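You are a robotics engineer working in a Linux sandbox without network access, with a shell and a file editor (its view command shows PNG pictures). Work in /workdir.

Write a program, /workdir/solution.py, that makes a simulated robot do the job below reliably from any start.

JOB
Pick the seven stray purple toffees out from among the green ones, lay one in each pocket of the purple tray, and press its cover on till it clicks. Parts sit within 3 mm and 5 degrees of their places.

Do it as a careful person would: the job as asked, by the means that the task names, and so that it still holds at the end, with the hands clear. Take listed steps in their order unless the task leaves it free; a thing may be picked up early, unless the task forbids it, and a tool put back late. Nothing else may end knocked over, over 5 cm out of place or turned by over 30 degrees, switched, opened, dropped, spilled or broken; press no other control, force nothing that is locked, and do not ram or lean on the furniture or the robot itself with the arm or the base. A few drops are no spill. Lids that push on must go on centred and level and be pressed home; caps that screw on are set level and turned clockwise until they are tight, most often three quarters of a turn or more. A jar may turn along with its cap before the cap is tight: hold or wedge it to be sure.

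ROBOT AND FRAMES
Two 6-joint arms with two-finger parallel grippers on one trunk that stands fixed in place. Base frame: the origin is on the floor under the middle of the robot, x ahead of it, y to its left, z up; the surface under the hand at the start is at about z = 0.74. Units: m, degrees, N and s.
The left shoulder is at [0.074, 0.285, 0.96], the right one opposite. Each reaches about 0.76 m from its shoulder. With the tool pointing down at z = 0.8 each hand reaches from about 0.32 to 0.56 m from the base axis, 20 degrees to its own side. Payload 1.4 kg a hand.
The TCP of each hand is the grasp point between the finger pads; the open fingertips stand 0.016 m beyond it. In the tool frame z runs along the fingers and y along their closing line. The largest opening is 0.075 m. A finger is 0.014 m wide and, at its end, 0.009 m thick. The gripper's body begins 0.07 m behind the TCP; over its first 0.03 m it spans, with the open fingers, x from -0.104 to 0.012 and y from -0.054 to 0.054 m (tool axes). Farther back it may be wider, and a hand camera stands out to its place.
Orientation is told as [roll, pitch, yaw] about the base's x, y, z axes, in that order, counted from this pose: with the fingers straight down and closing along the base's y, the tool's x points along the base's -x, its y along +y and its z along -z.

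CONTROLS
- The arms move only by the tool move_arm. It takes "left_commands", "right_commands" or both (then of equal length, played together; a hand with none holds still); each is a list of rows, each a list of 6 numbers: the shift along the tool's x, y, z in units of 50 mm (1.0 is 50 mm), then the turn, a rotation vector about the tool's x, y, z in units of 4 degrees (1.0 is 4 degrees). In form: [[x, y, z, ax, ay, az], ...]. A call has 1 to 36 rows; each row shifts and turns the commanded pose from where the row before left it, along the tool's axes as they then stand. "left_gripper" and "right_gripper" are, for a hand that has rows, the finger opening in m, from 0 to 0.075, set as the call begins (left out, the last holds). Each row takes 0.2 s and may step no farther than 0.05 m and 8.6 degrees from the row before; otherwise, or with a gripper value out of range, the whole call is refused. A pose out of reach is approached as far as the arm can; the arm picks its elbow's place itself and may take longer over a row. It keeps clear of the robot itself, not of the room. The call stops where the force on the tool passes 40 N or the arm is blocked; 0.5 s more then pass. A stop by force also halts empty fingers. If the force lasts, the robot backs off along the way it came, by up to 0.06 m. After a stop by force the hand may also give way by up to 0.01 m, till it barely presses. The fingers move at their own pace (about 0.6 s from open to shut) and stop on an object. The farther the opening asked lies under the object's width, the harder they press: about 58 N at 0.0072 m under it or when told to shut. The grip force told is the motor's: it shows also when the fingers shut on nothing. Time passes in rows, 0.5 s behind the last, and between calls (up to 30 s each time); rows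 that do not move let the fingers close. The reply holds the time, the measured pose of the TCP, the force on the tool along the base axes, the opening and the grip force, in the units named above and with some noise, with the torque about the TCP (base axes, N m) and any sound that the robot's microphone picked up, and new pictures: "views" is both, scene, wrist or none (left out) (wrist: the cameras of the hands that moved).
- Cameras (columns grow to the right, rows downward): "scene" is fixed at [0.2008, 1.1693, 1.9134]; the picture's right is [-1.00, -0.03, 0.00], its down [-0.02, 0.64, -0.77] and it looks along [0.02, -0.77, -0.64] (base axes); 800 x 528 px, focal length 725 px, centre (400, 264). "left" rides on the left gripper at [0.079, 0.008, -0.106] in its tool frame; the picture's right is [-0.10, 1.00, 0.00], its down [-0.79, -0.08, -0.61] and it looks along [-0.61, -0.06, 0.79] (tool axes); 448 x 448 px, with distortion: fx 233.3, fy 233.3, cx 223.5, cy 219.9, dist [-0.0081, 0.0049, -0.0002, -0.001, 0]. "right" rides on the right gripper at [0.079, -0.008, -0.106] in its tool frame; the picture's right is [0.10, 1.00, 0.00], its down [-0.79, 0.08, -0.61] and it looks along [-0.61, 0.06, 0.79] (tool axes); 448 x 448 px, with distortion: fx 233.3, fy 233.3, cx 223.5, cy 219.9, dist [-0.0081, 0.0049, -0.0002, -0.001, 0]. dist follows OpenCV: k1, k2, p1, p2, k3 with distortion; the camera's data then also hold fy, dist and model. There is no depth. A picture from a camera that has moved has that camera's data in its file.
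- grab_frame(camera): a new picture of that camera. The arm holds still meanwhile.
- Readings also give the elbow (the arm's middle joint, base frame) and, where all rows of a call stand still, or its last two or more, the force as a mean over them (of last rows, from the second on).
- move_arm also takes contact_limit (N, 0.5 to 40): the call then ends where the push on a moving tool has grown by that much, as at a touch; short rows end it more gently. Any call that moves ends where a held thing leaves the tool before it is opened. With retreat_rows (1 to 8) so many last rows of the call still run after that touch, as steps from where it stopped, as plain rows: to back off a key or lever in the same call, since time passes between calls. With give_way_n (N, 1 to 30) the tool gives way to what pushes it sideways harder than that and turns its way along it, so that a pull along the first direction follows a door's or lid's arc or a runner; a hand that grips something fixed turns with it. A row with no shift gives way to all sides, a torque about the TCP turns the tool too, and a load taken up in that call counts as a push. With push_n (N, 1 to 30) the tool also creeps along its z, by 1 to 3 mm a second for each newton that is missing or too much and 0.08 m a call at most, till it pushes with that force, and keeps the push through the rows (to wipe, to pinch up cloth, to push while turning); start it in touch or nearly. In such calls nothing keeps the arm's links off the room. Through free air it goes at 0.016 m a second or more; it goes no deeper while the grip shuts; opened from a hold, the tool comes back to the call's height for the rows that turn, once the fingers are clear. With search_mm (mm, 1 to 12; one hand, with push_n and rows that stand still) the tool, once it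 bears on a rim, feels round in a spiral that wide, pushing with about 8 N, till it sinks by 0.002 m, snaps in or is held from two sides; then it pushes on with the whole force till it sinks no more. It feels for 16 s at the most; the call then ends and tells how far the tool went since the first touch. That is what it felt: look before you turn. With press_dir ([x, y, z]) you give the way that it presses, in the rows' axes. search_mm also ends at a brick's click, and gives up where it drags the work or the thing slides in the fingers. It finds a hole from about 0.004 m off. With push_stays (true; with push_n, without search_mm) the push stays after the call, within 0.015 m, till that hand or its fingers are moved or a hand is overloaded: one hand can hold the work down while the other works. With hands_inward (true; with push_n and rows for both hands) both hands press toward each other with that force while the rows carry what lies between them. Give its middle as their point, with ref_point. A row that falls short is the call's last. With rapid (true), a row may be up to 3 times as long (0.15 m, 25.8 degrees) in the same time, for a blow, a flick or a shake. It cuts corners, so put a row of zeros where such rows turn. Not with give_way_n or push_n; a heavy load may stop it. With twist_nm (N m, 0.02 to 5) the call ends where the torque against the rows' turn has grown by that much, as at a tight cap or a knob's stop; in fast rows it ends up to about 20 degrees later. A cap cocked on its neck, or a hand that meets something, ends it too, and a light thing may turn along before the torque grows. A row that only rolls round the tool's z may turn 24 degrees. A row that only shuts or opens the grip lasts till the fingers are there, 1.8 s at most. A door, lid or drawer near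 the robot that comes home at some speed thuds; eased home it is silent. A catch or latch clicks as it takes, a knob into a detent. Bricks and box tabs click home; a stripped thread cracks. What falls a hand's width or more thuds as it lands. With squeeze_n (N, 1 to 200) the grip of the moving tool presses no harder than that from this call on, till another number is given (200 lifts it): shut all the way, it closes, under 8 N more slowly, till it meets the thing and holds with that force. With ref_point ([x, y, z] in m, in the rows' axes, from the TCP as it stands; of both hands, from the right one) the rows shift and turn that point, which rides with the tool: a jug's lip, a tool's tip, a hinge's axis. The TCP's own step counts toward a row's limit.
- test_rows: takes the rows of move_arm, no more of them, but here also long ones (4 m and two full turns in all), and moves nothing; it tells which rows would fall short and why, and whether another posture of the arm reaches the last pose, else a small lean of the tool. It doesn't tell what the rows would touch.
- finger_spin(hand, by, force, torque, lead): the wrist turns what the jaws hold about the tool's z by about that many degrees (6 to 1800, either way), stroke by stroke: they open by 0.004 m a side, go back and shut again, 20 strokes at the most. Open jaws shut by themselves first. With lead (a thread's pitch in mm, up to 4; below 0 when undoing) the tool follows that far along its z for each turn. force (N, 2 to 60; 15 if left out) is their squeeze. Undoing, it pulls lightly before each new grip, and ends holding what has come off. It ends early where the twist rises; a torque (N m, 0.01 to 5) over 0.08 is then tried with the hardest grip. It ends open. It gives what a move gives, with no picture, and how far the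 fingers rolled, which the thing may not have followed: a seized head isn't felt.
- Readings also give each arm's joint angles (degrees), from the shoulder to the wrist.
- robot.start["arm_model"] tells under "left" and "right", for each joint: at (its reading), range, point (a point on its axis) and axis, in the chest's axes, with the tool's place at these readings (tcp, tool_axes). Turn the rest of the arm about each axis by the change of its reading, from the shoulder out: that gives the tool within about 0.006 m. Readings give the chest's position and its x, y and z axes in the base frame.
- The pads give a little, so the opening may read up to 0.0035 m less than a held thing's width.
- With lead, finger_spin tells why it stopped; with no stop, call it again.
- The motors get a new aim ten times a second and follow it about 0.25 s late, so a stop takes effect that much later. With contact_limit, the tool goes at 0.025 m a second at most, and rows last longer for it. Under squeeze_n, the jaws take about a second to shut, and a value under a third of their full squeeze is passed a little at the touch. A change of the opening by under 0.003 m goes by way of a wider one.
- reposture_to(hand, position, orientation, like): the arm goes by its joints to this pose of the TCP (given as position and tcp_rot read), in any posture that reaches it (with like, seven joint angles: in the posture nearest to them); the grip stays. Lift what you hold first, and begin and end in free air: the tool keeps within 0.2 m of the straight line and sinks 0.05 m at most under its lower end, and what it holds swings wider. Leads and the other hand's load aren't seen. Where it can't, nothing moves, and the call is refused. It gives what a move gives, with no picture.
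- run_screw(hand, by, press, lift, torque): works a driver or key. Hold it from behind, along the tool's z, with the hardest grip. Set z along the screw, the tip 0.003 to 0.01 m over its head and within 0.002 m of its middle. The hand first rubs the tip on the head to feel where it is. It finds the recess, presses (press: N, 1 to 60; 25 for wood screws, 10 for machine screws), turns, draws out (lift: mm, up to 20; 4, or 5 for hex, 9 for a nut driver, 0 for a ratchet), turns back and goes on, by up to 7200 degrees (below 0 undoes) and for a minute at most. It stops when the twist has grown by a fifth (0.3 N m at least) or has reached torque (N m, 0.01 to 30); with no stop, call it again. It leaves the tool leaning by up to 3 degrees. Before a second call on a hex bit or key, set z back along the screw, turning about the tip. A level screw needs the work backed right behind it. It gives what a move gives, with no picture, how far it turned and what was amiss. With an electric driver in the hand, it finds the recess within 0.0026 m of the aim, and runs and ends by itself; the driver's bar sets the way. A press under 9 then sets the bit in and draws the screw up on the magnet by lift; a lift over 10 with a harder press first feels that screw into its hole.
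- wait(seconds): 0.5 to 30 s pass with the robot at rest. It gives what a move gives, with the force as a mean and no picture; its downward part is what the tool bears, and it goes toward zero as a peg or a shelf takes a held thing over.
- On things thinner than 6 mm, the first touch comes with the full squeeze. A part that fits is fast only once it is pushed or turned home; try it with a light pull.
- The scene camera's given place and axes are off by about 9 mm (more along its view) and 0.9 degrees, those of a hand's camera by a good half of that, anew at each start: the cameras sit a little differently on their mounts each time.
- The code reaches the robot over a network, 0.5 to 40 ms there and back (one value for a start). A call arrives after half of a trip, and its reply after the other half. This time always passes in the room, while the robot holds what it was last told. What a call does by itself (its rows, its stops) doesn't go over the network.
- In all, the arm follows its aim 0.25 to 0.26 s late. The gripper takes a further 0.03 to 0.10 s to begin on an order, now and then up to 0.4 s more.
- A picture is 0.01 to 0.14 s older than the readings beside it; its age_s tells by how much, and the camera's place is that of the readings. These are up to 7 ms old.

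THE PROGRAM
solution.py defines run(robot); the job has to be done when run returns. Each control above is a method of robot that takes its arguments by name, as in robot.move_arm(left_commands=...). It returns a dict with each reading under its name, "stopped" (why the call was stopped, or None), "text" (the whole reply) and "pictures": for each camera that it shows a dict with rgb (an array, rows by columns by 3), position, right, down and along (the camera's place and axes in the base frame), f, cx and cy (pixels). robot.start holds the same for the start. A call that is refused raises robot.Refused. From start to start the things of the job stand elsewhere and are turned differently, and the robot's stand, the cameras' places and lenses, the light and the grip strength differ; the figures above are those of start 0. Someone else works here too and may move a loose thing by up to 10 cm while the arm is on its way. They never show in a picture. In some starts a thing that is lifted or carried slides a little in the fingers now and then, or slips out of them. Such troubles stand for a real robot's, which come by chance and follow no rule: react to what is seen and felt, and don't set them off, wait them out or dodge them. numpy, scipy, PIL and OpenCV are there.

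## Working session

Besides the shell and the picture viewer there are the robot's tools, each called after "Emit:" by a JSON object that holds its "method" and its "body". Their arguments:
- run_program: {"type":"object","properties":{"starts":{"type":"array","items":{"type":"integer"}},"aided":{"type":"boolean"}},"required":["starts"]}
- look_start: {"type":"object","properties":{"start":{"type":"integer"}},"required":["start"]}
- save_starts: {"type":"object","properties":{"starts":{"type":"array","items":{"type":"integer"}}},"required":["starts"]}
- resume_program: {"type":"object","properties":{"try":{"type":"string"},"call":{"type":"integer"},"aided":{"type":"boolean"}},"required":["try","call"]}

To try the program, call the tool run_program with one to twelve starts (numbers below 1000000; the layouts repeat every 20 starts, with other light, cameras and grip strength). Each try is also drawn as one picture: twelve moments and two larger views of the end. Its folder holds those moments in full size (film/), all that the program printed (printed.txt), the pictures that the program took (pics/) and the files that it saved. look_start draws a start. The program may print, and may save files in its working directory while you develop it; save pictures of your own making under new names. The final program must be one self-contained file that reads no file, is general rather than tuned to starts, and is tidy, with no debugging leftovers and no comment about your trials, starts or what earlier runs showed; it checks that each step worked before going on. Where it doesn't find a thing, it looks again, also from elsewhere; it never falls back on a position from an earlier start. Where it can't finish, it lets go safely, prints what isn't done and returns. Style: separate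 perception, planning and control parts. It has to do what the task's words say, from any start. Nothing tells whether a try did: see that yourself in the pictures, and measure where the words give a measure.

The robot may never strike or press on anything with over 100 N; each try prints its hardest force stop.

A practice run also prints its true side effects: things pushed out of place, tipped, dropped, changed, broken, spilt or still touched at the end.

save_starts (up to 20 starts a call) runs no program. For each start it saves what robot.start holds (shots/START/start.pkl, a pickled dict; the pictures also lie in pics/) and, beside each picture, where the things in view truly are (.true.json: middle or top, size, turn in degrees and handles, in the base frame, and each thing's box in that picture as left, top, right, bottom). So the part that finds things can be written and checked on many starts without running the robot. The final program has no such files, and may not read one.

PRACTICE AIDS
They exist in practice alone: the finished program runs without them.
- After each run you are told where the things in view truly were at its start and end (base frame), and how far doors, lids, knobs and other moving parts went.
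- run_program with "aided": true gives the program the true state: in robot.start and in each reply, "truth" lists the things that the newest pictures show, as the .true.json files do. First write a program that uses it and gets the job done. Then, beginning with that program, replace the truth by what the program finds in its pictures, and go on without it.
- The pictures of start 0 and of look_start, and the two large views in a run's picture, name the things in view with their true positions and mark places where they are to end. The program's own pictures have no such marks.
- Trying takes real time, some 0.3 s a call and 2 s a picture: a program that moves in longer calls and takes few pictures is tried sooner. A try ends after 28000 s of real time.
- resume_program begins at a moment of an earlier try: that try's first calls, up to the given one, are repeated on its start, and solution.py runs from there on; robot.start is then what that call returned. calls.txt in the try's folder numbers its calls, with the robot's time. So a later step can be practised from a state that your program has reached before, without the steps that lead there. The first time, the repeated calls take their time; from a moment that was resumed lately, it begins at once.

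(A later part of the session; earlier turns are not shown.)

View /workdir/runs/052_start164/film.png

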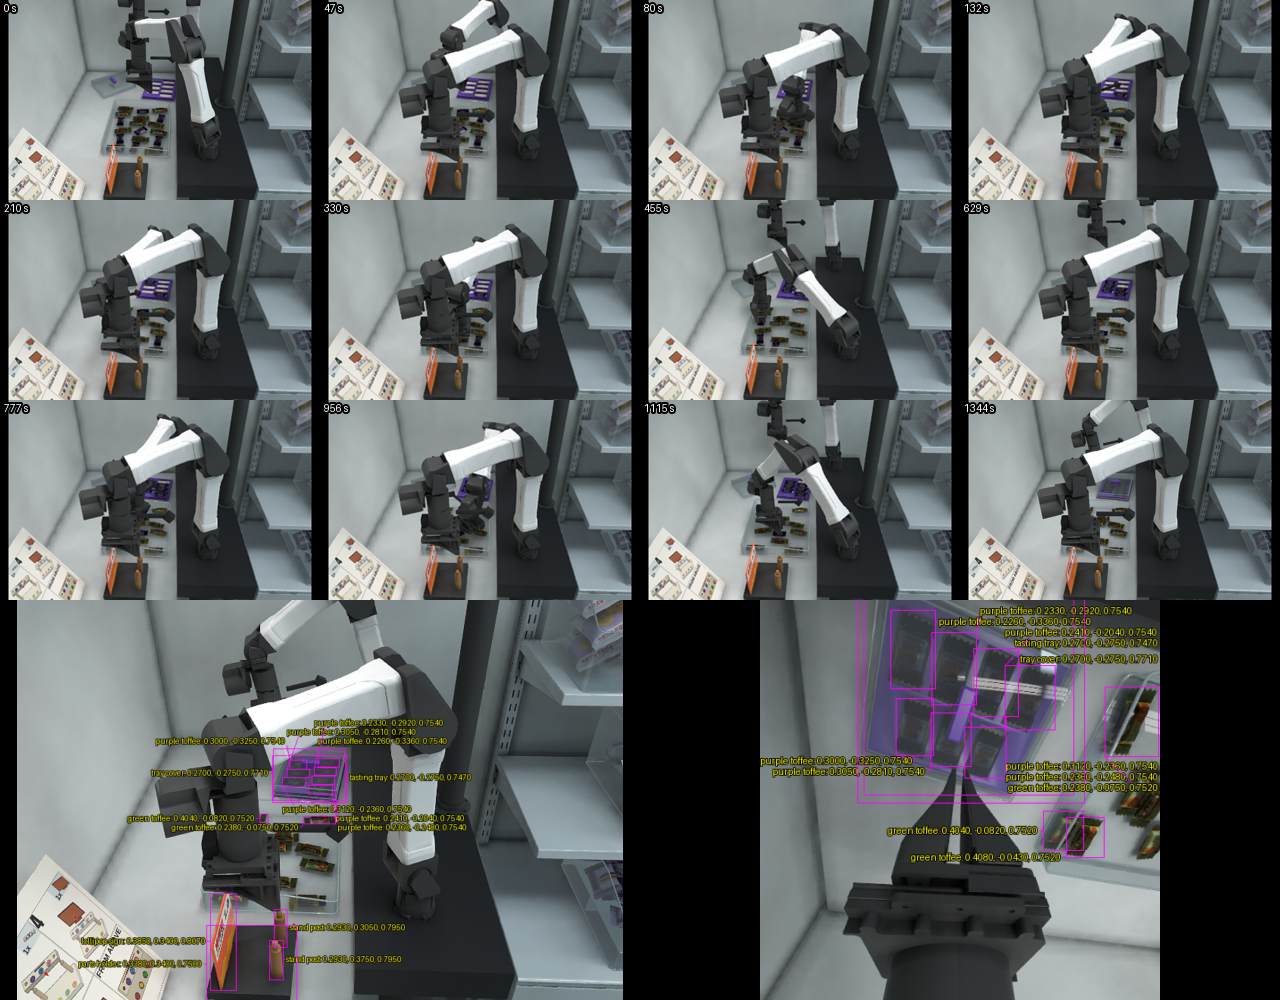

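```bash
cd /workdir; sed -n 1,470p solution.py
```

```text
"""Sort the purple toffees into the tasting tray and press its cover on.

The joint readings are degrees off and the hand cameras sit loosely, so every
fine step is steered by pictures: outlines of the parts are fitted to the hand
camera's image, and the camera is tied to the tool by finding the fingertips.
The right hand fills and closes the tray; the left hand brings within its reach
the toffees that lie too far away.

Lengths are in metres and angles in radians. Poses are 4 x 4 matrices.
"""
from collections import namedtuple
from contextlib import suppress
from dataclasses import dataclass
from functools import cached_property, partial
from itertools import product

import cv2
import numpy as np
from scipy.ndimage import map_coordinates
from scipy.spatial.transform import Rotation

MM = 1e-3
DEG = np.pi / 180

# The parts. A toffee's frame is at its middle, those of the others lie under theirs.
TABLE_Z = 0.74
TOFFEE_HALF = np.array([15.5, 30, 8]) * MM
BIN_HALF, BIN_WALL = np.array([160, 135]) * MM, 4 * MM
LYING_Z = TABLE_Z + BIN_WALL + TOFFEE_HALF[2]
BIN_RIM_PROFILE = np.array([(-135, -27), (35, 50)]) * MM    # height over y: the front is lower
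TRAY_HALF = np.array([101, 85]) * MM
DECK_HALF = np.array([94.2, 78.3]) * MM
FLANGE_H, POCKET_FLOOR_H, DECK_H = 4.7 * MM, 6.2 * MM, 14 * MM
POCKET_HALF = np.array([17.7, 32.3]) * MM
POCKET_PLAY = POCKET_HALF[0] - TOFFEE_HALF[0]
LINER_INSET = 1.15 * MM
POCKETS = np.array([(44.2 * (i - 1.5), -36.1) for i in range(4)]
                   + [(44.2 * (i - 1), 36.1) for i in range(3)]) * MM
COVER_HALF = np.array([98, 82, 14.4]) * MM
HANDLE_HALF, HANDLE_ROUNDING = np.array([7.7, 25.7, 10.8]) * MM, 3 * MM
HANDLE_H = 2 * COVER_HALF[2] + HANDLE_HALF[2]
COVER_HOME_H = 6 * MM

# The robot. The plate that carries the arms overhangs the table's near edge.
FINGERS_DOWN = np.diag([-1.0, 1.0, -1.0])
FULL_OPENING = 75 * MM
FINGER_REACH, FINGER_HALF_WIDTH = 14 * MM, 7 * MM
# A finger's cross sections, in mm: from x, to x, thickness, z.
FINGER_STEPS = ((-7, 7, 9, 14), (-34, 7, 14, 4), (-49, 7, 22, -13), (-49, 7, 22, -34))
SEEN_TIP = np.array([7.5, 1.7, 12.7]) * MM
PLATE_X, PLATE_Z = 0.165, 0.865
STAND_Z = 0.875     # the top of the display that stands to the left of the bin
FREE_X, FREE_Y = 0.66, -0.44    # the walls ahead and on the right stand beyond these lines


# ------------------------------------------------------------------ geometry

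def rotation(vector):
    return Rotation.from_rotvec(vector).as_matrix()


def rotvec(matrix):
    return Rotation.from_matrix(matrix).as_rotvec()


def pose(rot=np.eye(3), pos=(0, 0, 0)):
    frame = np.eye(4)
    frame[:3, :3], frame[:3, 3] = rot, pos
    return frame


def flat_pose(x, y, z, yaw):
    return pose(rotation([0, 0, yaw]), (x, y, z))


def inverse(frame):
    return pose(frame[:3, :3].T, -frame[:3, :3].T @ frame[:3, 3])


def transform(frame, points):
    return np.asarray(points) @ frame[:3, :3].T + frame[:3, 3]


def mm_deg(*six):
    """A shift in millimetres and a turn in degrees as one vector."""
    return np.array(six) * np.repeat([MM, DEG], 3)


def small_move(six):
    return pose(rotation(six[3:]), six[:3])


def shifted(frame, x=0.0, y=0.0, z=0.0):
    return pose(frame[:3, :3], frame[:3, 3] + (x, y, z))


def gap(frame, goal):
    """Shift and turn, along the base axes, that take frame to goal."""
    return np.r_[goal[:3, 3] - frame[:3, 3], rotvec(goal[:3, :3] @ frame[:3, :3].T)]


def moved(frame, six):
    return pose(rotation(six[3:]) @ frame[:3, :3], frame[:3, 3] + six[:3])


def apart(frame, other):
    """The level distance between two poses."""
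    return np.linalg.norm(frame[:2, 3] - other[:2, 3])


def yaw_of(frame):
    return np.arctan2(frame[1, 0], frame[0, 0])


def flattened(frame):
    return flat_pose(*frame[:3, 3], np.arctan2(-frame[0, 1], frame[1, 1]))


def both_ways(frame):
    """A symmetric part's pose and the same turned by half a turn."""
    return [frame, frame @ flat_pose(0, 0, 0, np.pi)]


def wrap(angle, period=2 * np.pi):
    return (angle + period / 2) % period - period / 2


def coincide(frame, other, shift, turn):
    """Whether two poses of a symmetric part differ by less than this level shift and this turn."""
    return apart(frame, other) < shift and abs(wrap(yaw_of(frame) - yaw_of(other), np.pi)) < turn


def orthonormal(matrix):
    u, _, vt = np.linalg.svd(matrix)
    return u @ vt


def tool_pose(pos, yaw, lean=0.0):
    """Fingers down; a positive lean points them away from the hand's camera."""
    return pose(rotation([0, 0, yaw]) @ rotation([0, -lean, 0]) @ FINGERS_DOWN, pos)


def with_z(points, z=0.0):
    return np.concatenate([points, np.broadcast_to(z, points.shape[:-1])[..., None]], axis=-1)


def underside(half):
    """The lower corners of a box."""
    return np.array(list(product((-1, 1), (-1, 1), (-1,)))) * half


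SIDES = np.array([(1.0, 0), (-1, 0), (0, 1), (0, -1)])


def rectangle_points(half, step, inset):
    """Points along the sides of a rectangle, with their outward normals."""
    points, normals = [], []
    for normal in SIDES:
        along = np.array([-normal[1], normal[0]])
        reach = np.abs(along) @ half - inset
        spots = np.linspace(-reach, reach, int(2 * reach / step) + 1)[:, None]
        points.append(normal * half + spots * along)
        normals.append(normal + 0 * spots)
    return np.vstack(points), np.vstack(normals)


def box_silhouette(half, height, eye, step, rounding=0.0):
    """Points on the edges that bound a box as seen from eye, with their normals and directions."""
    centre = np.array([0, 0, height])
    points, normals, directions = [], [], []
    for axis, along in enumerate(np.eye(3)):
        spots = np.arange(step / 2 + rounding - half[axis], half[axis] - rounding - step / 4, step)[:, None]
        for one, other in product((-1, 1), repeat=2):
            faces = np.array([one * np.roll(along, 1), other * np.roll(along, 2)])
            if np.ptp(np.sign(faces @ (eye - centre) - np.abs(faces) @ half)) > 0:
                core = centre + faces.sum(0) * (half - rounding)
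                out = np.cross(along, eye - core)
                out *= np.sign(out @ faces.sum(0)) / np.linalg.norm(out)
                points.append(core + rounding * out + spots * along)
                normals.append(out + 0 * spots)
                directions.append(along + 0 * spots)
    return np.vstack(points), np.vstack(normals), np.vstack(directions)


def beyond(frame, half, points):
    """How far the points lie outside a rectangle; negative inside it."""
    return (np.abs(transform(inverse(frame), points)[..., :2]) - half).max(-1)


SEATS = [flat_pose(x, y, POCKET_FLOOR_H + TOFFEE_HALF[2], 0) for x, y in POCKETS]    # toffees in the tray's frame


def robust_fit(residuals, spreads, scale, start=None, rounds=3):
    """Gauss-Newton with a Cauchy loss and a zero-mean prior of the given spreads."""
    information = np.diag(np.asarray(spreads) ** -2.0)
    x = np.zeros(len(spreads)) if start is None else start
    for _ in range(rounds):
        r = residuals(x)
        jac = np.array([residuals(x + step) - r for step in 1e-6 * np.eye(len(x))]).T / 1e-6
        weight = 1 / (1 + (r / scale) ** 2) / max(scale, 0.6) ** 2
        hessian = jac.T @ (jac * weight[:, None]) + information
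        x = x - np.linalg.solve(hessian, jac.T @ (weight * r) + information @ x)
    return x


# ---------------------------------------------------------------- perception

WIDE, NARROW = (9, 6, 4, 2.5), (4, 3, 2.5)    # search radii for edges, in pixels

Fit = namedtuple("Fit", "pose hits")


def sample(image, pixels):
    return map_coordinates(image, [pixels[..., 1], pixels[..., 0]], order=1, cval=np.nan)


class View:
    """A white-balanced picture, scaled so that the table has a brightness of about 1."""

    def __init__(self, picture):
        self.focal = np.array([picture["f"], picture.get("fy", picture["f"])])
        self.centre = np.array([picture["cx"], picture["cy"]])
        self.dist = np.array(picture.get("dist", np.zeros(5)), float)
        axes = np.array([picture["right"], picture["down"], picture["along"]]).T
        self.pose = pose(orthonormal(axes), picture["position"])
        rgb = np.asarray(picture["rgb"], np.float32)
        pixels = rgb[::3, ::3].reshape(-1, 3)
        grey = pixels[np.ptp(pixels, axis=1) <= max(0.25, np.percentile(
            np.ptp(pixels, axis=1) / (pixels.mean(1) + 1), 20)) * (pixels.mean(1) + 1)]
        light = grey[grey.mean(1) >= 0.6 * np.percentile(grey.mean(1), 90)]
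        self.rgb = rgb / np.maximum(np.median(light, axis=0), 1)
        self.red, self.green, self.blue = self.rgb.transpose(2, 0, 1)
        self.soft = cv2.GaussianBlur(self.rgb, (0, 0), 0.8)
        self.purple = (self.soft[..., 2] - self.soft[..., 1]) / (self.soft.mean(2) + 0.1)

    @cached_property
    def wall(self):
        """From 0 to 1: how much bluer than their surroundings the pixels are, as the bin's clear walls make them."""
        tint = self.soft[..., 1:].min(2) - self.soft[..., 0]
        plain = ((tint > -0.1) & (self.soft[..., 1] > 0.45)).astype(np.float32)
        around = cv2.GaussianBlur(tint * plain, (0, 0), 30) / (cv2.GaussianBlur(plain, (0, 0), 30) + 1e-3)
        bluer = tint - around * np.minimum(self.soft[..., 1] / 0.7, 1)
        return np.clip((bluer - 0.004) / 0.035, 0, 1) * (self.soft[..., 1] > 0.3)

    def project(self, points):
        depth = np.maximum(points[..., 2], 1e-3)
        x, y = points[..., 0] / depth, points[..., 1] / depth
        k1, k2, p1, p2, k3 = self.dist
        r2 = np.minimum(x * x + y * y, 4)
        gain = 1 + r2 * (k1 + r2 * (k2 + r2 * k3))
        bent = np.stack([x * gain + 2 * p1 * x * y + p2 * (r2 + 2 * x * x),
                         y * gain + p1 * (r2 + 2 * y * y) + 2 * p2 * x * y], -1)
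        return bent * self.focal + self.centre

    def edges(self, image, frame, points, normals, radius, along=None):
        """The strongest rise in brightness near each model point, along its normal."""
        along = np.cross([0, 0, 1.0], normals) if along is None else along
        at = self.project(transform(frame, points))
        tangent = self.project(transform(frame, points + MM * along)) - at
        tangent /= np.linalg.norm(tangent, axis=1)[:, None] + 1e-9
        normal = np.c_[-tangent[:, 1], tangent[:, 0]]
        outward = self.project(transform(frame, points + MM * normals)) - at
        normal *= np.sign((normal * outward).sum(1))[:, None]
        steps = np.arange(-radius - 1, radius + 1.01, 0.25)
        line = at[:, None] + steps[None, :, None] * normal[:, None]
        profile = sum(sample(image, line + k * tangent[:, None]) for k in (-0.7, 0, 0.7)) / 3
        rise, steps = np.nan_to_num(profile[:, 8:] - profile[:, :-8]), steps[4:-4]
        peak = rise.max(1)
        near_peak = np.abs(steps - steps[rise.argmax(1)][:, None]) < 2
        weight = np.clip(rise - peak[:, None] / 2, 0, None) * near_peak
        offset = (weight * steps).sum(1) / (weight.sum(1) + 1e-9)
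        peak = peak * np.isfinite(profile).all(1) * (np.abs(offset) < radius - 0.5)
        return at + offset[:, None] * normal, normal, peak


class Matches:
    """Model points paired with the picture's edges."""

    def __init__(self, *parts):
        points, pixels, normals, self.good = map(np.concatenate, zip(*parts))
        self.points, self.pixels, self.normals = points[self.good], pixels[self.good], normals[self.good]

    def errors(self, view, frame):
        return ((view.project(transform(frame, self.points)) - self.pixels) * self.normals).sum(1)

    def hits(self, view, frame, within=1.2):
        """For every model point, whether an edge was found right at it."""
        hit = self.good.copy()
        hit[self.good] = np.abs(self.errors(view, frame)) < within
        return hit


TRAY_BORDER, TRAY_BORDER_OUT = rectangle_points(TRAY_HALF, 5 * MM, 12 * MM)
POCKET_RIM, POCKET_RIM_OUT = rectangle_points(POCKET_HALF, 5 * MM, 5 * MM)
TRAY_RIMS, TRAY_RIMS_OUT = (POCKETS[:, None] + POCKET_RIM).reshape(-1, 2), np.tile(POCKET_RIM_OUT, (len(POCKETS), 1))
DECK = np.array([spot for spot in with_z(np.array(list(product(range(-90, 91, 5), range(-75, 76, 5)))) * MM, DECK_H)
                 if (np.abs(spot[:2] - POCKETS) - POCKET_HALF).max(1).min() > 2.5 * MM])


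def tray_outline(eye):
    """Where the tray ends as seen from eye: at its foot, at its flange or at its deck."""
    away = TRAY_BORDER_OUT
    flange, deck, eye_at = np.abs(away) @ TRAY_HALF, np.abs(away) @ DECK_HALF, away @ eye[:2]
    side_shows = eye_at > flange
    deck_hides = ~side_shows & ((deck - eye_at) / (eye[2] - DECK_H) > (flange - eye_at) / (eye[2] - FLANGE_H))
    return with_z(TRAY_BORDER + away * np.where(deck_hides, deck - flange, 0)[:, None],
                  np.where(side_shows, 0, np.where(deck_hides, DECK_H, FLANGE_H)))


def plastic_edges(view, frame, points, out, radius):
    """Where the tray's plastic ends against something light."""
    pixels, normals, rise = view.edges(view.green, frame, points, with_z(out), radius)
    inside, outside = pixels - 2.5 * normals, pixels + 2.5 * normals
    good = ((rise > 0.1) & (sample(view.purple, inside) > 0.2) & (sample(view.purple, outside) < 0.15)
            & (sample(view.green, outside) > 0.4))
    return points, pixels, normals, good


def match_tray(view, frame, radius):
    """The tray's border, then the white liners of its pockets, whose edges the rims may hide."""
    eye = inverse(frame)[:3, 3]
    rim, out = TRAY_RIMS, TRAY_RIMS_OUT
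    slope = ((eye[:2] - rim) * out).sum(1) / (eye[2] - DECK_H)
    liner_shows = slope * (DECK_H - POCKET_FLOOR_H) < LINER_INSET
    rim = with_z(rim - out * (LINER_INSET * liner_shows)[:, None], np.where(liner_shows, POCKET_FLOOR_H, DECK_H))
    return Matches(plastic_edges(view, frame, tray_outline(eye), TRAY_BORDER_OUT, radius),
                   plastic_edges(view, frame, rim, -out, radius))


def match_full_tray(view, frame, radius):
    """The tray's border, then the rims of its filled pockets, which also show through the cover."""
    rim = with_z(TRAY_RIMS, DECK_H)
    pixels, normals, rise = view.edges(view.blue - view.green, frame, rim, with_z(TRAY_RIMS_OUT), radius)
    deck, pocket = sample(view.purple, pixels + 2 * normals), sample(view.purple, pixels - 2 * normals)
    return Matches(plastic_edges(view, frame, tray_outline(inverse(frame)[:3, 3]), TRAY_BORDER_OUT, radius),
                   (rim, pixels, normals, (rise > 0.05) & (deck > 0.2) & (pocket < 0.6 * deck)))


def whole_tray_shows(view, fit):
    """Whether the tray's border pins it down both ways."""
    sides = [fit.hits[:len(TRAY_BORDER)][TRAY_BORDER_OUT @ out > 0.5].mean() for out in SIDES]
    return min(max(sides[:2]), max(sides[2:])) > 0.25 and fit.hits.sum() >= 50


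def part_of_tray_shows(view, fit):
    """Whether some of the tray's edges pin it down both ways, and its deck is where they put it."""
    deck = view.project(transform(fit.pose, DECK))
    purple = sample(view.purple, deck)
    white = (sample(view.green, deck) > 0.6) & (purple < 0.08)
    each_way = fit.hits @ np.abs(np.vstack([TRAY_BORDER_OUT, TRAY_RIMS_OUT]))
    return each_way.sum() >= 30 and each_way.min() >= 6 and white.sum() < 0.2 * (purple > 0.2).sum()


BIN_BORDER, BIN_BORDER_OUT = rectangle_points(BIN_HALF, 8 * MM, 15 * MM)
OFF_THE_WALL = with_z(np.vstack([BIN_BORDER_OUT, -BIN_BORDER_OUT]))


def bin_outlines(eye):
    """Where the tint of the bin's clear walls ends on the outside, then on the inside: at the rim or at the foot."""
    from_inside = eye[..., :2] @ BIN_BORDER_OUT.T < np.abs(BIN_BORDER_OUT) @ BIN_HALF
    rim = np.interp(BIN_BORDER[:, 1], *BIN_RIM_PROFILE)
    heights = np.concatenate([np.where(from_inside, rim, 0), np.where(from_inside, BIN_WALL, rim)], axis=-1)
    return with_z(np.vstack([BIN_BORDER, BIN_BORDER - BIN_WALL * BIN_BORDER_OUT])) + heights[..., None] * (0, 0, 1)


def match_bin(view, frame, radius):
    points = bin_outlines(inverse(frame)[:3, 3])
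    pixels, normals, rise = view.edges(-view.wall, frame, points, OFF_THE_WALL, radius)
    inside, outside = sample(view.wall, pixels - 2.5 * normals), sample(view.wall, pixels + 2.5 * normals)
    return Matches((points, pixels, normals, (rise > 0.15) & (inside - outside > 0.25) & (outside < 0.4)))


def toffee_outline():
    """Points on the two crimps: halfway up each tooth, and along the crimps' sides."""
    ends = [(x, s * 28.25, 0, 0, s, 0) for s in (-1, 1) for x in np.arange(-13.95, 14, 3.1)]
    sides = [(s * 15.4, e * y, 0, s, 0, 0) for e in (-1, 1) for s in (-1, 1) for y in (21, 23, 25, 27)]
    table = np.array(ends + sides, float)
    return table[:, :3] * MM, table[:, 3:]


TOFFEE_EDGE, TOFFEE_EDGE_OUT = toffee_outline()


def match_toffee(view, frame, radius):
    pixels, normals, rise = view.edges(view.blue, frame, TOFFEE_EDGE, TOFFEE_EDGE_OUT, radius)
    inside, outside = pixels - 2.5 * normals, pixels + 2.5 * normals
    dark, light = sample(view.soft[..., 2], inside), sample(view.soft[..., 2], outside)
    crimp = sample(view.purple, inside) > np.where(sample(view.soft[..., 1], inside) < 0.15, -0.02, 0.1)
    good = (rise > 0.07) & (dark < 0.5) & (light > 1.4 * dark) & crimp
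    return Matches((TOFFEE_EDGE, pixels, normals, good))


def handle_edges(view, frame, radius):
    points, out, along = box_silhouette(HANDLE_HALF, HANDLE_H, inverse(frame)[:3, 3], 2 * MM, HANDLE_ROUNDING)
    pixels, normals, rise = view.edges(view.green, frame, points, out, radius, along)
    inside, outside = sample(view.purple, pixels - 2.5 * normals), sample(view.purple, pixels + 2.5 * normals)
    return points, pixels, normals, (rise > 0.06) & (inside > 0.25) & (outside < 0.7 * inside)


def shell_edges(view, frame, image, least, radius):
    points, out, along = box_silhouette(COVER_HALF, COVER_HALF[2], inverse(frame)[:3, 3], 5 * MM)
    pixels, normals, rise = view.edges(image, frame, points, out, radius, along)
    inside = pixels - 2.5 * normals
    good = (rise > least) & (sample(view.green, inside) > 0.45) & (sample(view.purple, inside) < 0.15)
    return points, pixels, normals, good


def match_handle(view, frame, radius):
    return Matches(handle_edges(view, frame, radius))


def match_cover(view, frame, radius):
    """The handle, then the shell by its shade, which shows against any background."""
    return Matches(handle_edges(view, frame, radius), shell_edges(view, frame, view.red, 0.03, radius))


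def match_cover_tint(view, frame, radius):
    """The handle, then the shell by its tint, which is fainter than its shade but takes in its bright rim."""
    warmth = view.soft[..., 0] - view.soft[..., 1]
    return Matches(handle_edges(view, frame, radius), shell_edges(view, frame, warmth, 0.015, radius))


def finger_end(view, column, row):
    """Where a dark finger that comes from below ends near this pixel, or None. The search widens step by step."""
    zoom = 8
    for reach in (24, 34, 44):
        patch = cv2.resize(view.green[row - reach:row + 55, column - reach:column + reach], None,
                           fx=zoom, fy=zoom, interpolation=cv2.INTER_CUBIC)
        dark, light = np.percentile(patch, 6), np.median(patch[:20 * zoom])
        count, labels = cv2.connectedComponents((patch < (dark + light) / 2).astype(np.uint8))
        if light > 1.8 * dark and labels[-1].any():
            rows, columns = np.nonzero(labels == np.bincount(labels[-1], minlength=count)[1:].argmax() + 1)
            point = columns[rows < rows.min() + 1.5 * zoom]
            if rows.min() > 0 and np.ptp(point) < 9 * zoom and abs(point.mean() / zoom - reach) < reach - 4:
                return np.array([column, row]) - reach - 0.5 + np.array([point.mean() + 0.5, rows.min()]) / zoom
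    return None


def find_fingertips(view, mount, opening):
    """The camera's pose on the tool from where the fingertips show, or None if they are unclear."""
    tips = np.array([SEEN_TIP * (1, side, 1) + (0, side * opening / 2, 0) for side in (-1, 1)])
    found = [finger_end(view, *pixel) for pixel in view.project(transform(inverse(mount), tips)).astype(int)]
    if any(end is None for end in found):
        return None

    def errors(x):
        return (view.project(transform(inverse(moved(mount, x)), tips)) - found).ravel() * 4

    x = robust_fit(errors, mm_deg(30, 30, 30, 1.5, 1.5, 1.5), 2.0, rounds=25)
    plausible = np.abs(errors(x)).max() < 2 and np.abs(x[:3]).max() < 35 * MM and np.abs(x[3:]).max() < 2.5 * DEG
    return moved(mount, x) if plausible else None


class Eye:
    """A hand's camera, and what it tells about the hand's true tilt and height.

    The reading's error is kept as two tilts, in and across the arm's own vertical
    plane, and a height. It is learnt from things that are known to lie flat.
    """

    def __init__(self, mount):
        self.mount, self.calibrated = mount, False
        self.error = np.zeros(3)
        self.view = self.reading = self.bearing = self.levelled_at = None

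    def take(self, picture, reading, bearing):
        self.view, self.reading, self.bearing = View(picture), reading, bearing

    def offset(self, bearing, change=0.0):
        tilt_out, tilt_round, height = self.error + change
```

```bash
cd /workdir; sed -n 470,900p solution.py
```

```text
        tilt_out, tilt_round, height = self.error + change
        return np.r_[0, 0, height, rotation([0, 0, bearing]) @ (tilt_out, tilt_round, 0)]

    def camera(self, change=0.0):
        return moved(self.reading, self.offset(self.bearing, change)) @ self.mount

    def look_up(self, image, points):
        return sample(image, self.view.project(transform(inverse(self.camera()), points)))

    def seen_at_height(self, frame, z):
        """The flat pose at height z that lies on the same line of sight."""
        camera = self.camera()[:3, 3]
        ray = frame[:3, 3] - camera
        return flat_pose(*(camera + ray * (z - camera[2]) / ray[2]), yaw_of(frame))

    def from_above(self, image, centre, reach, z, cell):
        """A square map of the image laid on the plane at height z, with each cell's place."""
        span = np.arange(-round(reach / cell), round(reach / cell) + 1) * cell
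        places = np.dstack(np.meshgrid(centre[0] + span, centre[1] + span))
        return self.look_up(image, with_z(places, z)).astype(np.float32), places

    def doubt(self):
        """Grows from 0 to 1 with the way that the hand has come since its error was learnt."""
        if self.levelled_at is None:
            return 3.0
        way = gap(self.levelled_at, self.reading)
        return min(1.0, np.linalg.norm(way[:3]) / 0.06 + np.linalg.norm(way[3:]) / (20 * DEG))

    def level(self, things, believable, doubt):
        """Fit things (match, pose) that lie flat, and the hand's error with them; None if it isn't believable."""
        tilt, slack = (0.15 + doubt) * DEG, (2 + 8 * min(doubt, 1)) * MM
        spreads = np.r_[tilt, tilt, slack / 2, np.tile([slack, slack, slack / 0.15], len(things))]

        def placed(x):
            return [moved(frame, np.r_[dx, dy, 0, 0, 0, turn])
                    for (_, frame), (dx, dy, turn) in zip(things, x[3:].reshape(-1, 3))]

        def seen(x):
            to_camera = inverse(self.camera(x[:3]))
            return [to_camera @ frame for frame in placed(x)]

        def errors(x):
            return np.concatenate([m.errors(self.view, frame) for m, frame in zip(matches, seen(x))])

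        x = np.zeros(len(spreads))
        for radius in WIDE if doubt > 0.4 else NARROW:
            matches = [match(self.view, frame, radius) for (match, _), frame in zip(things, seen(x))]
            x = robust_fit(errors, spreads, radius / 5, x)
        fit = Fit(seen(x)[0], matches[0].hits(self.view, seen(x)[0]))
        if not believable(self.view, fit):
            return None
        self.error, self.levelled_at = self.error + x[:3], self.reading
        return placed(x)[0]

    def fit(self, match, frame, spreads, radii):
        """Fit one thing in all six ways; spreads are along and about its own axes."""
        start = inverse(self.camera()) @ frame
        x = np.zeros(6)
        for radius in radii:
            matches = match(self.view, start @ small_move(x), radius)
            x = robust_fit(lambda x: matches.errors(self.view, start @ small_move(x)), spreads, radius / 5, x)
        return Fit(frame @ small_move(x), matches.hits(self.view, start @ small_move(x)))

    def hits(self, match, frame, within):
        seen = inverse(self.camera()) @ frame
        return match(self.view, seen, within + 2).hits(self.view, seen, within)


def template_search(top, places, template, reach, yaws):
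    """Best score and yaw at every cell for a template given as a function of its own x and y."""
    cell = places[0, 1, 0] - places[0, 0, 0]
    span = np.arange(-round(reach / cell), round(reach / cell) + 1) * cell
    x, y = np.meshgrid(span, span)
    scores = []
    for yaw in yaws:
        kernel = template(x * np.cos(yaw) + y * np.sin(yaw), y * np.cos(yaw) - x * np.sin(yaw))
        kernel = (kernel / kernel[kernel > 0].sum()).astype(np.float32)
        scores.append(cv2.filter2D(np.nan_to_num(top), -1, kernel, borderType=cv2.BORDER_CONSTANT))
    return np.max(scores, axis=0), np.asarray(yaws)[np.argmax(scores, axis=0)]


def peaks(score, yaw, places, z, least, room):
    """Poses at the best scores, no two within room (half sizes) of each other."""
    found = []
    while score.max() > least and len(found) < 12:
        best = np.unravel_index(score.argmax(), score.shape)
        found.append(flat_pose(*places[best], z, yaw[best]))
        local = transform(inverse(found[-1]), with_z(places, z))
        score = np.where((np.abs(local[..., :2]) < room).all(2), 0, score)
    return found


def tray_template(x, y):
    plastic = (np.abs(x) < TRAY_HALF[0]) & (np.abs(y) < TRAY_HALF[1])
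    weight = np.where(plastic, 1.0, -1.0 * ((np.abs(x) < TRAY_HALF[0] + 0.02) & (np.abs(y) < TRAY_HALF[1] + 0.02)))
    for px, py in POCKETS:
        weight[(np.abs(x - px) < POCKET_HALF[0]) & (np.abs(y - py) < POCKET_HALF[1])] = -0.7
    return weight


def toffee_template(x, y):
    x, y = np.abs(x) / MM, np.abs(y) / MM
    return np.select([(x < 15) & (y < 18), (x < 15) & (y < 29), (x < 21) & (y < 35)], [0.15, 1.0, -0.6], 0.0)


def handle_template(x, y):
    x, y = np.abs(x) / MM, np.abs(y) / MM
    return np.select([(x < 8) & (y < 25), (x < 18) & (y < 40), (x < 30) & (y < 52)], [1.0, 0.0, -0.3], 0.0)


def plastic_colour(view):
    return np.clip(view.purple / 0.3, 0, 1) * np.clip((view.soft[..., 2] - 0.35) / 0.25, 0, 1)


def handle_colour(view):
    """The handle's full purple; the tray's is paled where it shows through the cover."""
    return np.clip(view.purple / 0.55, 0, 1) ** 2 * plastic_colour(view)


def crimp_colour(view):
    return np.clip((view.purple - 0.08) / 0.17, 0, 1) * np.clip((0.6 - view.soft[..., 2]) / 0.25, 0, 1)


def find_tray(eye, match, centre, reach):
    top, places = eye.from_above(plastic_colour(eye.view), centre, reach + 0.14, TABLE_Z + 0.012, 3 * MM)
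    score, yaw = template_search(top, places, tray_template, 0.16, np.arange(0, 360, 4) * DEG)
    for guess in peaks(score, yaw, places, TABLE_Z, 0.25, TRAY_HALF)[:1]:
        return follow_tray(eye, match, guess)
    return None


def follow_tray(eye, match, tray, close=False):
    """The tray's pose near where it was, or None. Close up, only a part of it has to show."""
    if close and eye.doubt() > 0.4:
        span = np.arange(-15, 16, 3) * MM
        guesses = [shifted(tray, x, y) for x, y in product(span, span)]
        tray = max(guesses, key=lambda guess: eye.hits(match, guess, 3).sum())
    if close:
        return eye.level([(match, tray)], part_of_tray_shows, eye.doubt())
    return eye.level([(match, tray)], whole_tray_shows, max(eye.doubt(), 1))


def search_bin(eye, guess, reach, turn, step, expected):
    """The pose on a grid round the guess at which the bin's outlines best divide tinted from clear."""
    span = np.linspace(-reach, reach, 2 * round(reach / step) + 1)
    shifts = np.array(list(product(span, span, (0,)))) @ guess[:3, :3].T
    outlines = bin_outlines(transform(inverse(guess), eye.camera()[:3, 3] - shifts))
    pairs = (outlines + np.array([-0.6, 0.6])[:, None, None, None] * step * OFF_THE_WALL)[:, :, ::2]
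    surprise = np.minimum(np.linalg.norm(guess[:3, 3] + shifts - expected[:3, 3], axis=1) / (15 * MM), 4)
    found = []
    for yaw in np.linspace(-turn, turn, 2 * round(turn * 0.2 / step) + 1):
        turned = guess @ flat_pose(0, 0, 0, yaw)
        inside, outside = eye.look_up(eye.view.wall, transform(turned, pairs) + shifts[:, None])
        score = np.nansum(inside - outside, axis=1) - surprise
        found.append((score.max(), shifted(turned, *shifts[score.argmax()])))
    return max(found, key=lambda scored: scored[0])[1]


def some_wall_shows(view, fit):
    return fit.hits.sum() >= 18


def three_walls_show(view, fit):
    hits = fit.hits.reshape(2, -1).sum(0)
    return hits.sum() >= 36 and sum(hits[BIN_BORDER_OUT @ out > 0.5].sum() >= 6 for out in SIDES) >= 3


def find_bin(eye, expected, reach, turn, believable=some_wall_shows):
    """The bin's pose near the expected one, or None. The eye is levelled on it and on the toffees that lie in it."""
    guess = expected
    for step, test in ((10 * MM, lambda view, fit: fit.hits.any()), (4 * MM, believable)):
        guess = search_bin(eye, guess, reach, turn, step, expected)
        things = [(match_bin, guess)]
        for toffee, hits in (fit_toffee(eye, likely) for likely in likely_toffees(eye, guess[:3, 3], 0.19)):
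            on_floor = toffee[2, 3] < LYING_Z + 2.5 * step and beyond(guess, BIN_HALF, toffee[:3, 3]) < 0
            if hits.mean() > 0.55 and on_floor:
                things.append((match_toffee, eye.seen_at_height(toffee, LYING_Z)))
        guess, reach, turn = eye.level(things, test, max(eye.doubt(), 1)), 56 * MM, 2.4 * DEG
        if guess is None:
            break
    return guess


def fit_toffee(eye, guess):
    return eye.fit(match_toffee, flattened(guess), mm_deg(10, 10, 6, 0.7, 0.7, 8), WIDE)


def likely_toffees(eye, centre, reach, z=LYING_Z):
    """Rough poses of what looks like a purple toffee within reach of centre."""
    top, places = eye.from_above(crimp_colour(eye.view), centre, reach + 0.04, z, 2 * MM)
    score, yaw = template_search(top, places, toffee_template, 0.042, np.arange(0, 180, 6) * DEG)
    score[np.linalg.norm(places - centre[:2], axis=2) > reach] = 0
    return peaks(score, yaw, places, z, 0.45, (0.027, 0.05))


def recognise_toffee(eye, wrapper, guess):
    """A toffee's pose near the guess by its crimps or, where they are partly hidden, by its print; or None."""
    fit = fit_toffee(eye, guess)
    by_print = None if fit.hits.mean() > 0.7 else wrapper.find(eye, flattened(guess))
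    return fit.pose if by_print is None and fit.hits.mean() > 0.55 else by_print


def find_toffees(eye, wrapper, centre, reach, z=LYING_Z):
    found = [recognise_toffee(eye, wrapper, guess) for guess in likely_toffees(eye, centre, reach, z)]
    return [toffee for toffee in found if toffee is not None]


def follow_toffee(eye, wrapper, toffee):
    """The toffee's pose near where it was, or None."""
    for guess in [toffee] + likely_toffees(eye, toffee[:3, 3], 15 * MM, toffee[2, 3]):
        found = recognise_toffee(eye, wrapper, guess)
        if found is not None:
            return max(both_ways(found), key=lambda way: way[:3, 0] @ toffee[:3, 0])
    return None


def toffee_top():
    x, y = np.meshgrid(np.arange(-11, 12.0), np.arange(-17, 18.0))
    return np.dstack([x, y, 8 * np.sqrt((1 - (x / 18) ** 2) * (1 - (y / 23) ** 2))]) * MM


TOFFEE_TOP = toffee_top()


def wrapper_print(eye, toffee):
    """The print on a toffee's top, freed of the lighting, as a unit vector."""
    pixels = eye.view.project(transform(inverse(eye.camera()) @ toffee, TOFFEE_TOP)).astype(np.float32)
    shade = np.log(cv2.remap(eye.view.soft, pixels, None, cv2.INTER_LINEAR) + 0.03)
    hue = shade - shade.mean(2, keepdims=True)
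    parts = hue - hue.mean((0, 1)), shade - cv2.GaussianBlur(shade, (0, 0), 3)
    return np.concatenate([part.ravel() / (np.linalg.norm(part) + 1e-6) for part in parts]) / np.sqrt(2)


def climb(score, starts, steps):
    """The best of the starts, improved by ever smaller steps."""
    best = np.array(max(starts, key=score), float)
    for share in (1, 1, 0.5, 0.5, 0.25):
        best = max(best + share * np.array(steps) * list(product((0, -1, 1), repeat=len(best))), key=score)
    return best


class Wrapper:
    """The print that all the toffees bear, as the mean of clear views of it."""

    def __init__(self):
        self.sum = np.zeros(2 * TOFFEE_TOP.size)

    def learn(self, eye, toffee):
        if eye.hits(match_toffee, toffee, 1.2).mean() > 0.8:
            self.sum += max((wrapper_print(eye, way) for way in both_ways(toffee)), key=self.sum.dot)

    def search(self, eye, lying, starts):
        """The pose lying(x, y, turn), in mm and degrees, at which the print shows best; None if it doesn't show."""
        def likeness(offset):
            """Of two poses that look alike, the more level one counts as likelier."""
            toffee = lying(*offset)
            return (either_way @ wrapper_print(eye, toffee)).max() - 0.05 * abs(toffee[2, 0])

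        if not self.sum.any():
            return None
        turned = self.sum.reshape(2, -1, 3)[:, ::-1].ravel()
        either_way = np.array([self.sum, turned]) / np.linalg.norm(self.sum)
        best = climb(likeness, starts, (1, 1, 3))
        return lying(*best) if likeness(best) > 0.62 else None

    def find(self, eye, guess):
        """The pose of a toffee that lies flat near the guess and at its height, or None."""
        return self.search(eye, lambda x, y, turn: guess @ flat_pose(x * MM, y * MM, 0, turn * DEG),
                           product(np.arange(-6, 7, 1.5), np.arange(-12, 13, 1.5), (0,)))

    def find_in_pocket(self, eye, seat):
        """The pose of a toffee near its seat, or None. Too far to one side, it rides up the pocket's wall."""
        def lying(x, y, turn):
            over = np.sign(x) * max(abs(x) - POCKET_PLAY / MM, 0)
            lifted = flat_pose(x * MM, y * MM, 0.55 * abs(over) * MM, turn * DEG)
            return seat @ lifted @ pose(rotation([0, -5 * over * DEG, 0]))

        return self.search(eye, lying, product(np.arange(-15, 16, 1.5), range(-12, 13, 2), (0, -12, 12)))


def measure_held_toffee(eye, toffee):
    """The pose of a toffee that has just been lifted, and that may not have lain flat."""
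    starts = [toffee @ pose(rotation([swivel * DEG, 0, 0])) for swivel in (0, -12, 12)]
    fit = max((eye.fit(match_toffee, start, mm_deg(0.5, 4, 4, 10, 2, 1), WIDE) for start in starts),
              key=lambda fit: fit.hits.sum())
    return fit.pose if fit.hits.mean() > max(0.65, eye.hits(match_toffee, toffee, 1.2).mean() + 0.2) else toffee


def follow_held_toffee(eye, toffee, first_print):
    """The pose of a toffee in the fingers, which may have slid or swivelled in them; None if it is lost."""
    def slid(along, up, swivel):
        return toffee @ small_move(mm_deg(0, along, up, swivel, 0, 0))

    def likeness(slide):
        return wrapper_print(eye, slid(*slide)) @ first_print

    as_before = likeness((0, 0, 0))
    if as_before > max(0.7, likeness((-1, 0, 0)), likeness((1, 0, 0))):
        return toffee
    best = climb(likeness, product(np.arange(-21, 22, 1.5), (0, -6, -12), range(-45, 46, 15)), (1, 1.5, 5))
    if likeness(best) < max(0.6, as_before + 0.03):
        return toffee if as_before > 0.6 else None
    fit = eye.fit(match_toffee, slid(*best), mm_deg(0.3, 2, 2, 5, 0.3, 0.3), NARROW)
    both_ends = min(fit.hits[TOFFEE_EDGE_OUT[:, 1] == end].mean() for end in (-1, 1)) >= 0.6
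    return fit.pose if both_ends else slid(*best)


def follow_seated_toffee(eye, wrapper, seat, toffee):
    """The level pose of the toffee in a pocket by its print, or else by its crimps near where it was; or None."""
    if not np.isfinite(eye.look_up(eye.view.green, transform(seat, TOFFEE_TOP))).all():
        return None
    by_print = wrapper.find_in_pocket(eye, seat)
    if by_print is not None:
        level = shifted(flattened(by_print), z=seat[2, 3] - by_print[2, 3])
        return max(both_ways(level), key=lambda way: way[:3, 0] @ toffee[:3, 0])
    fit = eye.fit(match_toffee, toffee, mm_deg(2, 4, 0.1, 0.1, 0.1, 3), WIDE)
    return flattened(fit.pose) if fit.hits.mean() > 0.55 else None


def is_bare(eye, pocket):
    floor = transform(pocket, np.array(list(product((-9, 0, 9), range(-22, 23, 4), (-8,)))) * MM)
    return np.mean((eye.look_up(eye.view.green, floor) > 0.45) & (eye.look_up(eye.view.purple, floor) < 0.1)) > 0.95


def fit_cover(eye, guess, match=match_cover):
    return eye.fit(match, guess, mm_deg(8, 8, 5, 2, 2, 5), WIDE)


def likely_covers(eye, centre, reach):
    """Rough poses of the cover by what looks like its handle within reach of centre."""
    top, places = eye.from_above(handle_colour(eye.view), centre, reach + 0.06, centre[2] + HANDLE_H, 2 * MM)
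    score, yaw = template_search(top, places, handle_template, 0.06, np.arange(0, 180, 6) * DEG)
    score[np.abs(places - centre[:2]).max(2) > reach + 0.02] = 0
    return peaks(score, yaw, places, centre[2], 0.35, (0.03, 0.04))[:4]


def recognise_cover(eye, guesses):
    """The cover's pose on the line of sight to one of the guesses, if both its handle and its shell show; or None."""
    best, most = None, 0.37
    for lower, guess in product(np.array([0, 7, -7]) * MM, guesses):
        ray = transform(guess, (0, 0, HANDLE_H)) - eye.camera()[:3, 3]
        start = shifted(guess, *ray * lower / max(-ray[2], 0.06))
        start = eye.fit(match_handle, start, mm_deg(10, 10, 2, 0.3, 0.3, 6), WIDE).pose
        fit = fit_cover(eye, start)
        if fit.hits.mean() > most + 0.03 and eye.hits(match_handle, fit.pose, 1.5).mean() > 0.35:
            best, most = fit.pose, fit.hits.mean()
        if most > 0.72:
            break
    return best


def find_cover(eye, centre, reach):
    return recognise_cover(eye, likely_covers(eye, np.r_[centre[:2], TABLE_Z], reach))


def follow_cover(eye, cover):
    """The cover's pose near where it was, or None."""
    nearby = [pose(cover[:3, :3], likely[:3, 3]) for likely in likely_covers(eye, cover[:3, 3], 15 * MM)]
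    return recognise_cover(eye, [cover] + nearby[:1])


def cover_sits_on(eye, tray):
    """Whether the cover's shell shows round the tray, and its handle over the tray's middle."""
    home = shifted(tray, z=COVER_HOME_H)
    handle_shows = any(coincide(handle, home, 12 * MM, 9 * DEG) for handle in likely_covers(eye, home[:3, 3], 0))
    return handle_shows and fit_cover(eye, home, match_cover_tint).hits.mean() > 0.42


def follow_held_cover(eye, cover):
    """The pose of the cover in the fingers, which may have slid or swivelled in them; None if it is lost."""
    def refit(along, down, swivel):
        handle = pose(pos=(0, 0, HANDLE_H))
        start = cover @ handle @ small_move(mm_deg(0, along, -down, swivel, 0, 0)) @ inverse(handle)
        return fit_cover(eye, start, match_cover_tint)

    as_before = Fit(cover, eye.hits(match_cover_tint, cover, 1.2))
    slips = product((0, -9, 9), (0, 6), (0, -8, 8)) if as_before.hits.mean() < 0.6 else [(0, 0, 0)]
    fits = [(0, as_before)] + [(0.1 if any(slip) else 0.04, refit(*slip)) for slip in slips]
    _, best = max(fits, key=lambda pair: pair[1].hits.mean() - pair[0])
    return best.pose if best.hits.mean() > 0.25 else None


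class Surroundings:
    """What is in the fingers' way round a place: toffees, whatever can't be seen, the bin's walls and the tray."""

    CELL, TOFFEE_TOP_Z = 1 * MM, LYING_Z + TOFFEE_HALF[2] + 1 * MM

    def __init__(self, eye, bin_pose, tray, centre, reach, toffee=None):
        blue, places = eye.from_above(eye.view.soft[..., 2], centre, reach, LYING_Z, self.CELL)
        taken = ~(blue > 0.6 * np.nanpercentile(blue, 70))
        if toffee is not None:
            camera = eye.camera()[:3, 3]
            share = (toffee[2, 3] - camera[2]) / (LYING_Z - camera[2])
            at_its_height = camera + (with_z(places, LYING_Z) - camera) * share
            taken &= beyond(toffee, TOFFEE_HALF[:2], at_its_height) > 2.5 * MM
        taken = cv2.morphologyEx(taken.astype(np.uint8), cv2.MORPH_OPEN, np.ones((3, 3), np.uint8))
        taken = cv2.morphologyEx(taken, cv2.MORPH_CLOSE, np.ones((5, 5), np.uint8))
        self.distance = self.CELL * (cv2.distanceTransform(1 - taken, cv2.DIST_L2, 3)
                                     - cv2.distanceTransform(taken, cv2.DIST_L2, 3))
        self.corner, self.bin, self.tray, self.toffee = places[0, 0], bin_pose, tray, toffee
        self.in_bin = beyond(bin_pose, BIN_HALF, centre) < 0

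    def from_toffees(self, points):
        level = np.nan_to_num(sample(self.distance, (points[..., :2] - self.corner) / self.CELL), nan=-0.02)
        up = (points[..., 2] - self.TOFFEE_TOP_Z) / TOFFEE_HALF[2] + 1
        rounding = TOFFEE_HALF[0] * (1 - np.sqrt(1 - np.clip(up, 0, 1) ** 2))
        return np.maximum(level + rounding, points[..., 2] - self.TOFFEE_TOP_Z).min(-1)

    def from_walls(self, points):
        outside = beyond(self.bin, BIN_HALF, points)
        rim = TABLE_Z + np.interp(transform(inverse(self.bin), points)[..., 1], *BIN_RIM_PROFILE)
        wall = np.maximum(-outside - BIN_WALL if self.in_bin else outside, points[..., 2] - rim)
        tray = np.maximum(beyond(self.tray, TRAY_HALF, points), points[..., 2] - TABLE_Z - DECK_H)
        return np.minimum(wall, tray).min(-1)

    def clears_stand(self, points):
        left_of_bin = transform(inverse(self.bin), points)[:, 0] < -BIN_HALF[0] - 25 * MM
        return not np.any(left_of_bin & (points[:, 2] < STAND_Z))

    def room(self, points):
        """The least distance from the points to anything; negative inside it."""
        return np.minimum(self.from_toffees(points), self.from_walls(points))


# ------------------------------------------------------------------ planning

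LIFT = 64 * MM              # takes a toffee from the bin's floor over its rim
COVER_LIFT = 56 * MM        # takes the cover over the bin's rim
TIP_ABOVE_BASE = 3.5 * MM   # how far the fingertips stay above a toffee's underside
CAMERA_TO_BASE = 99 * MM    # how near a hand's camera may come to the axis of its arm's base
LEAST_ELBOW = 38 * DEG      # a straighter arm swings, and misjudges forces
```

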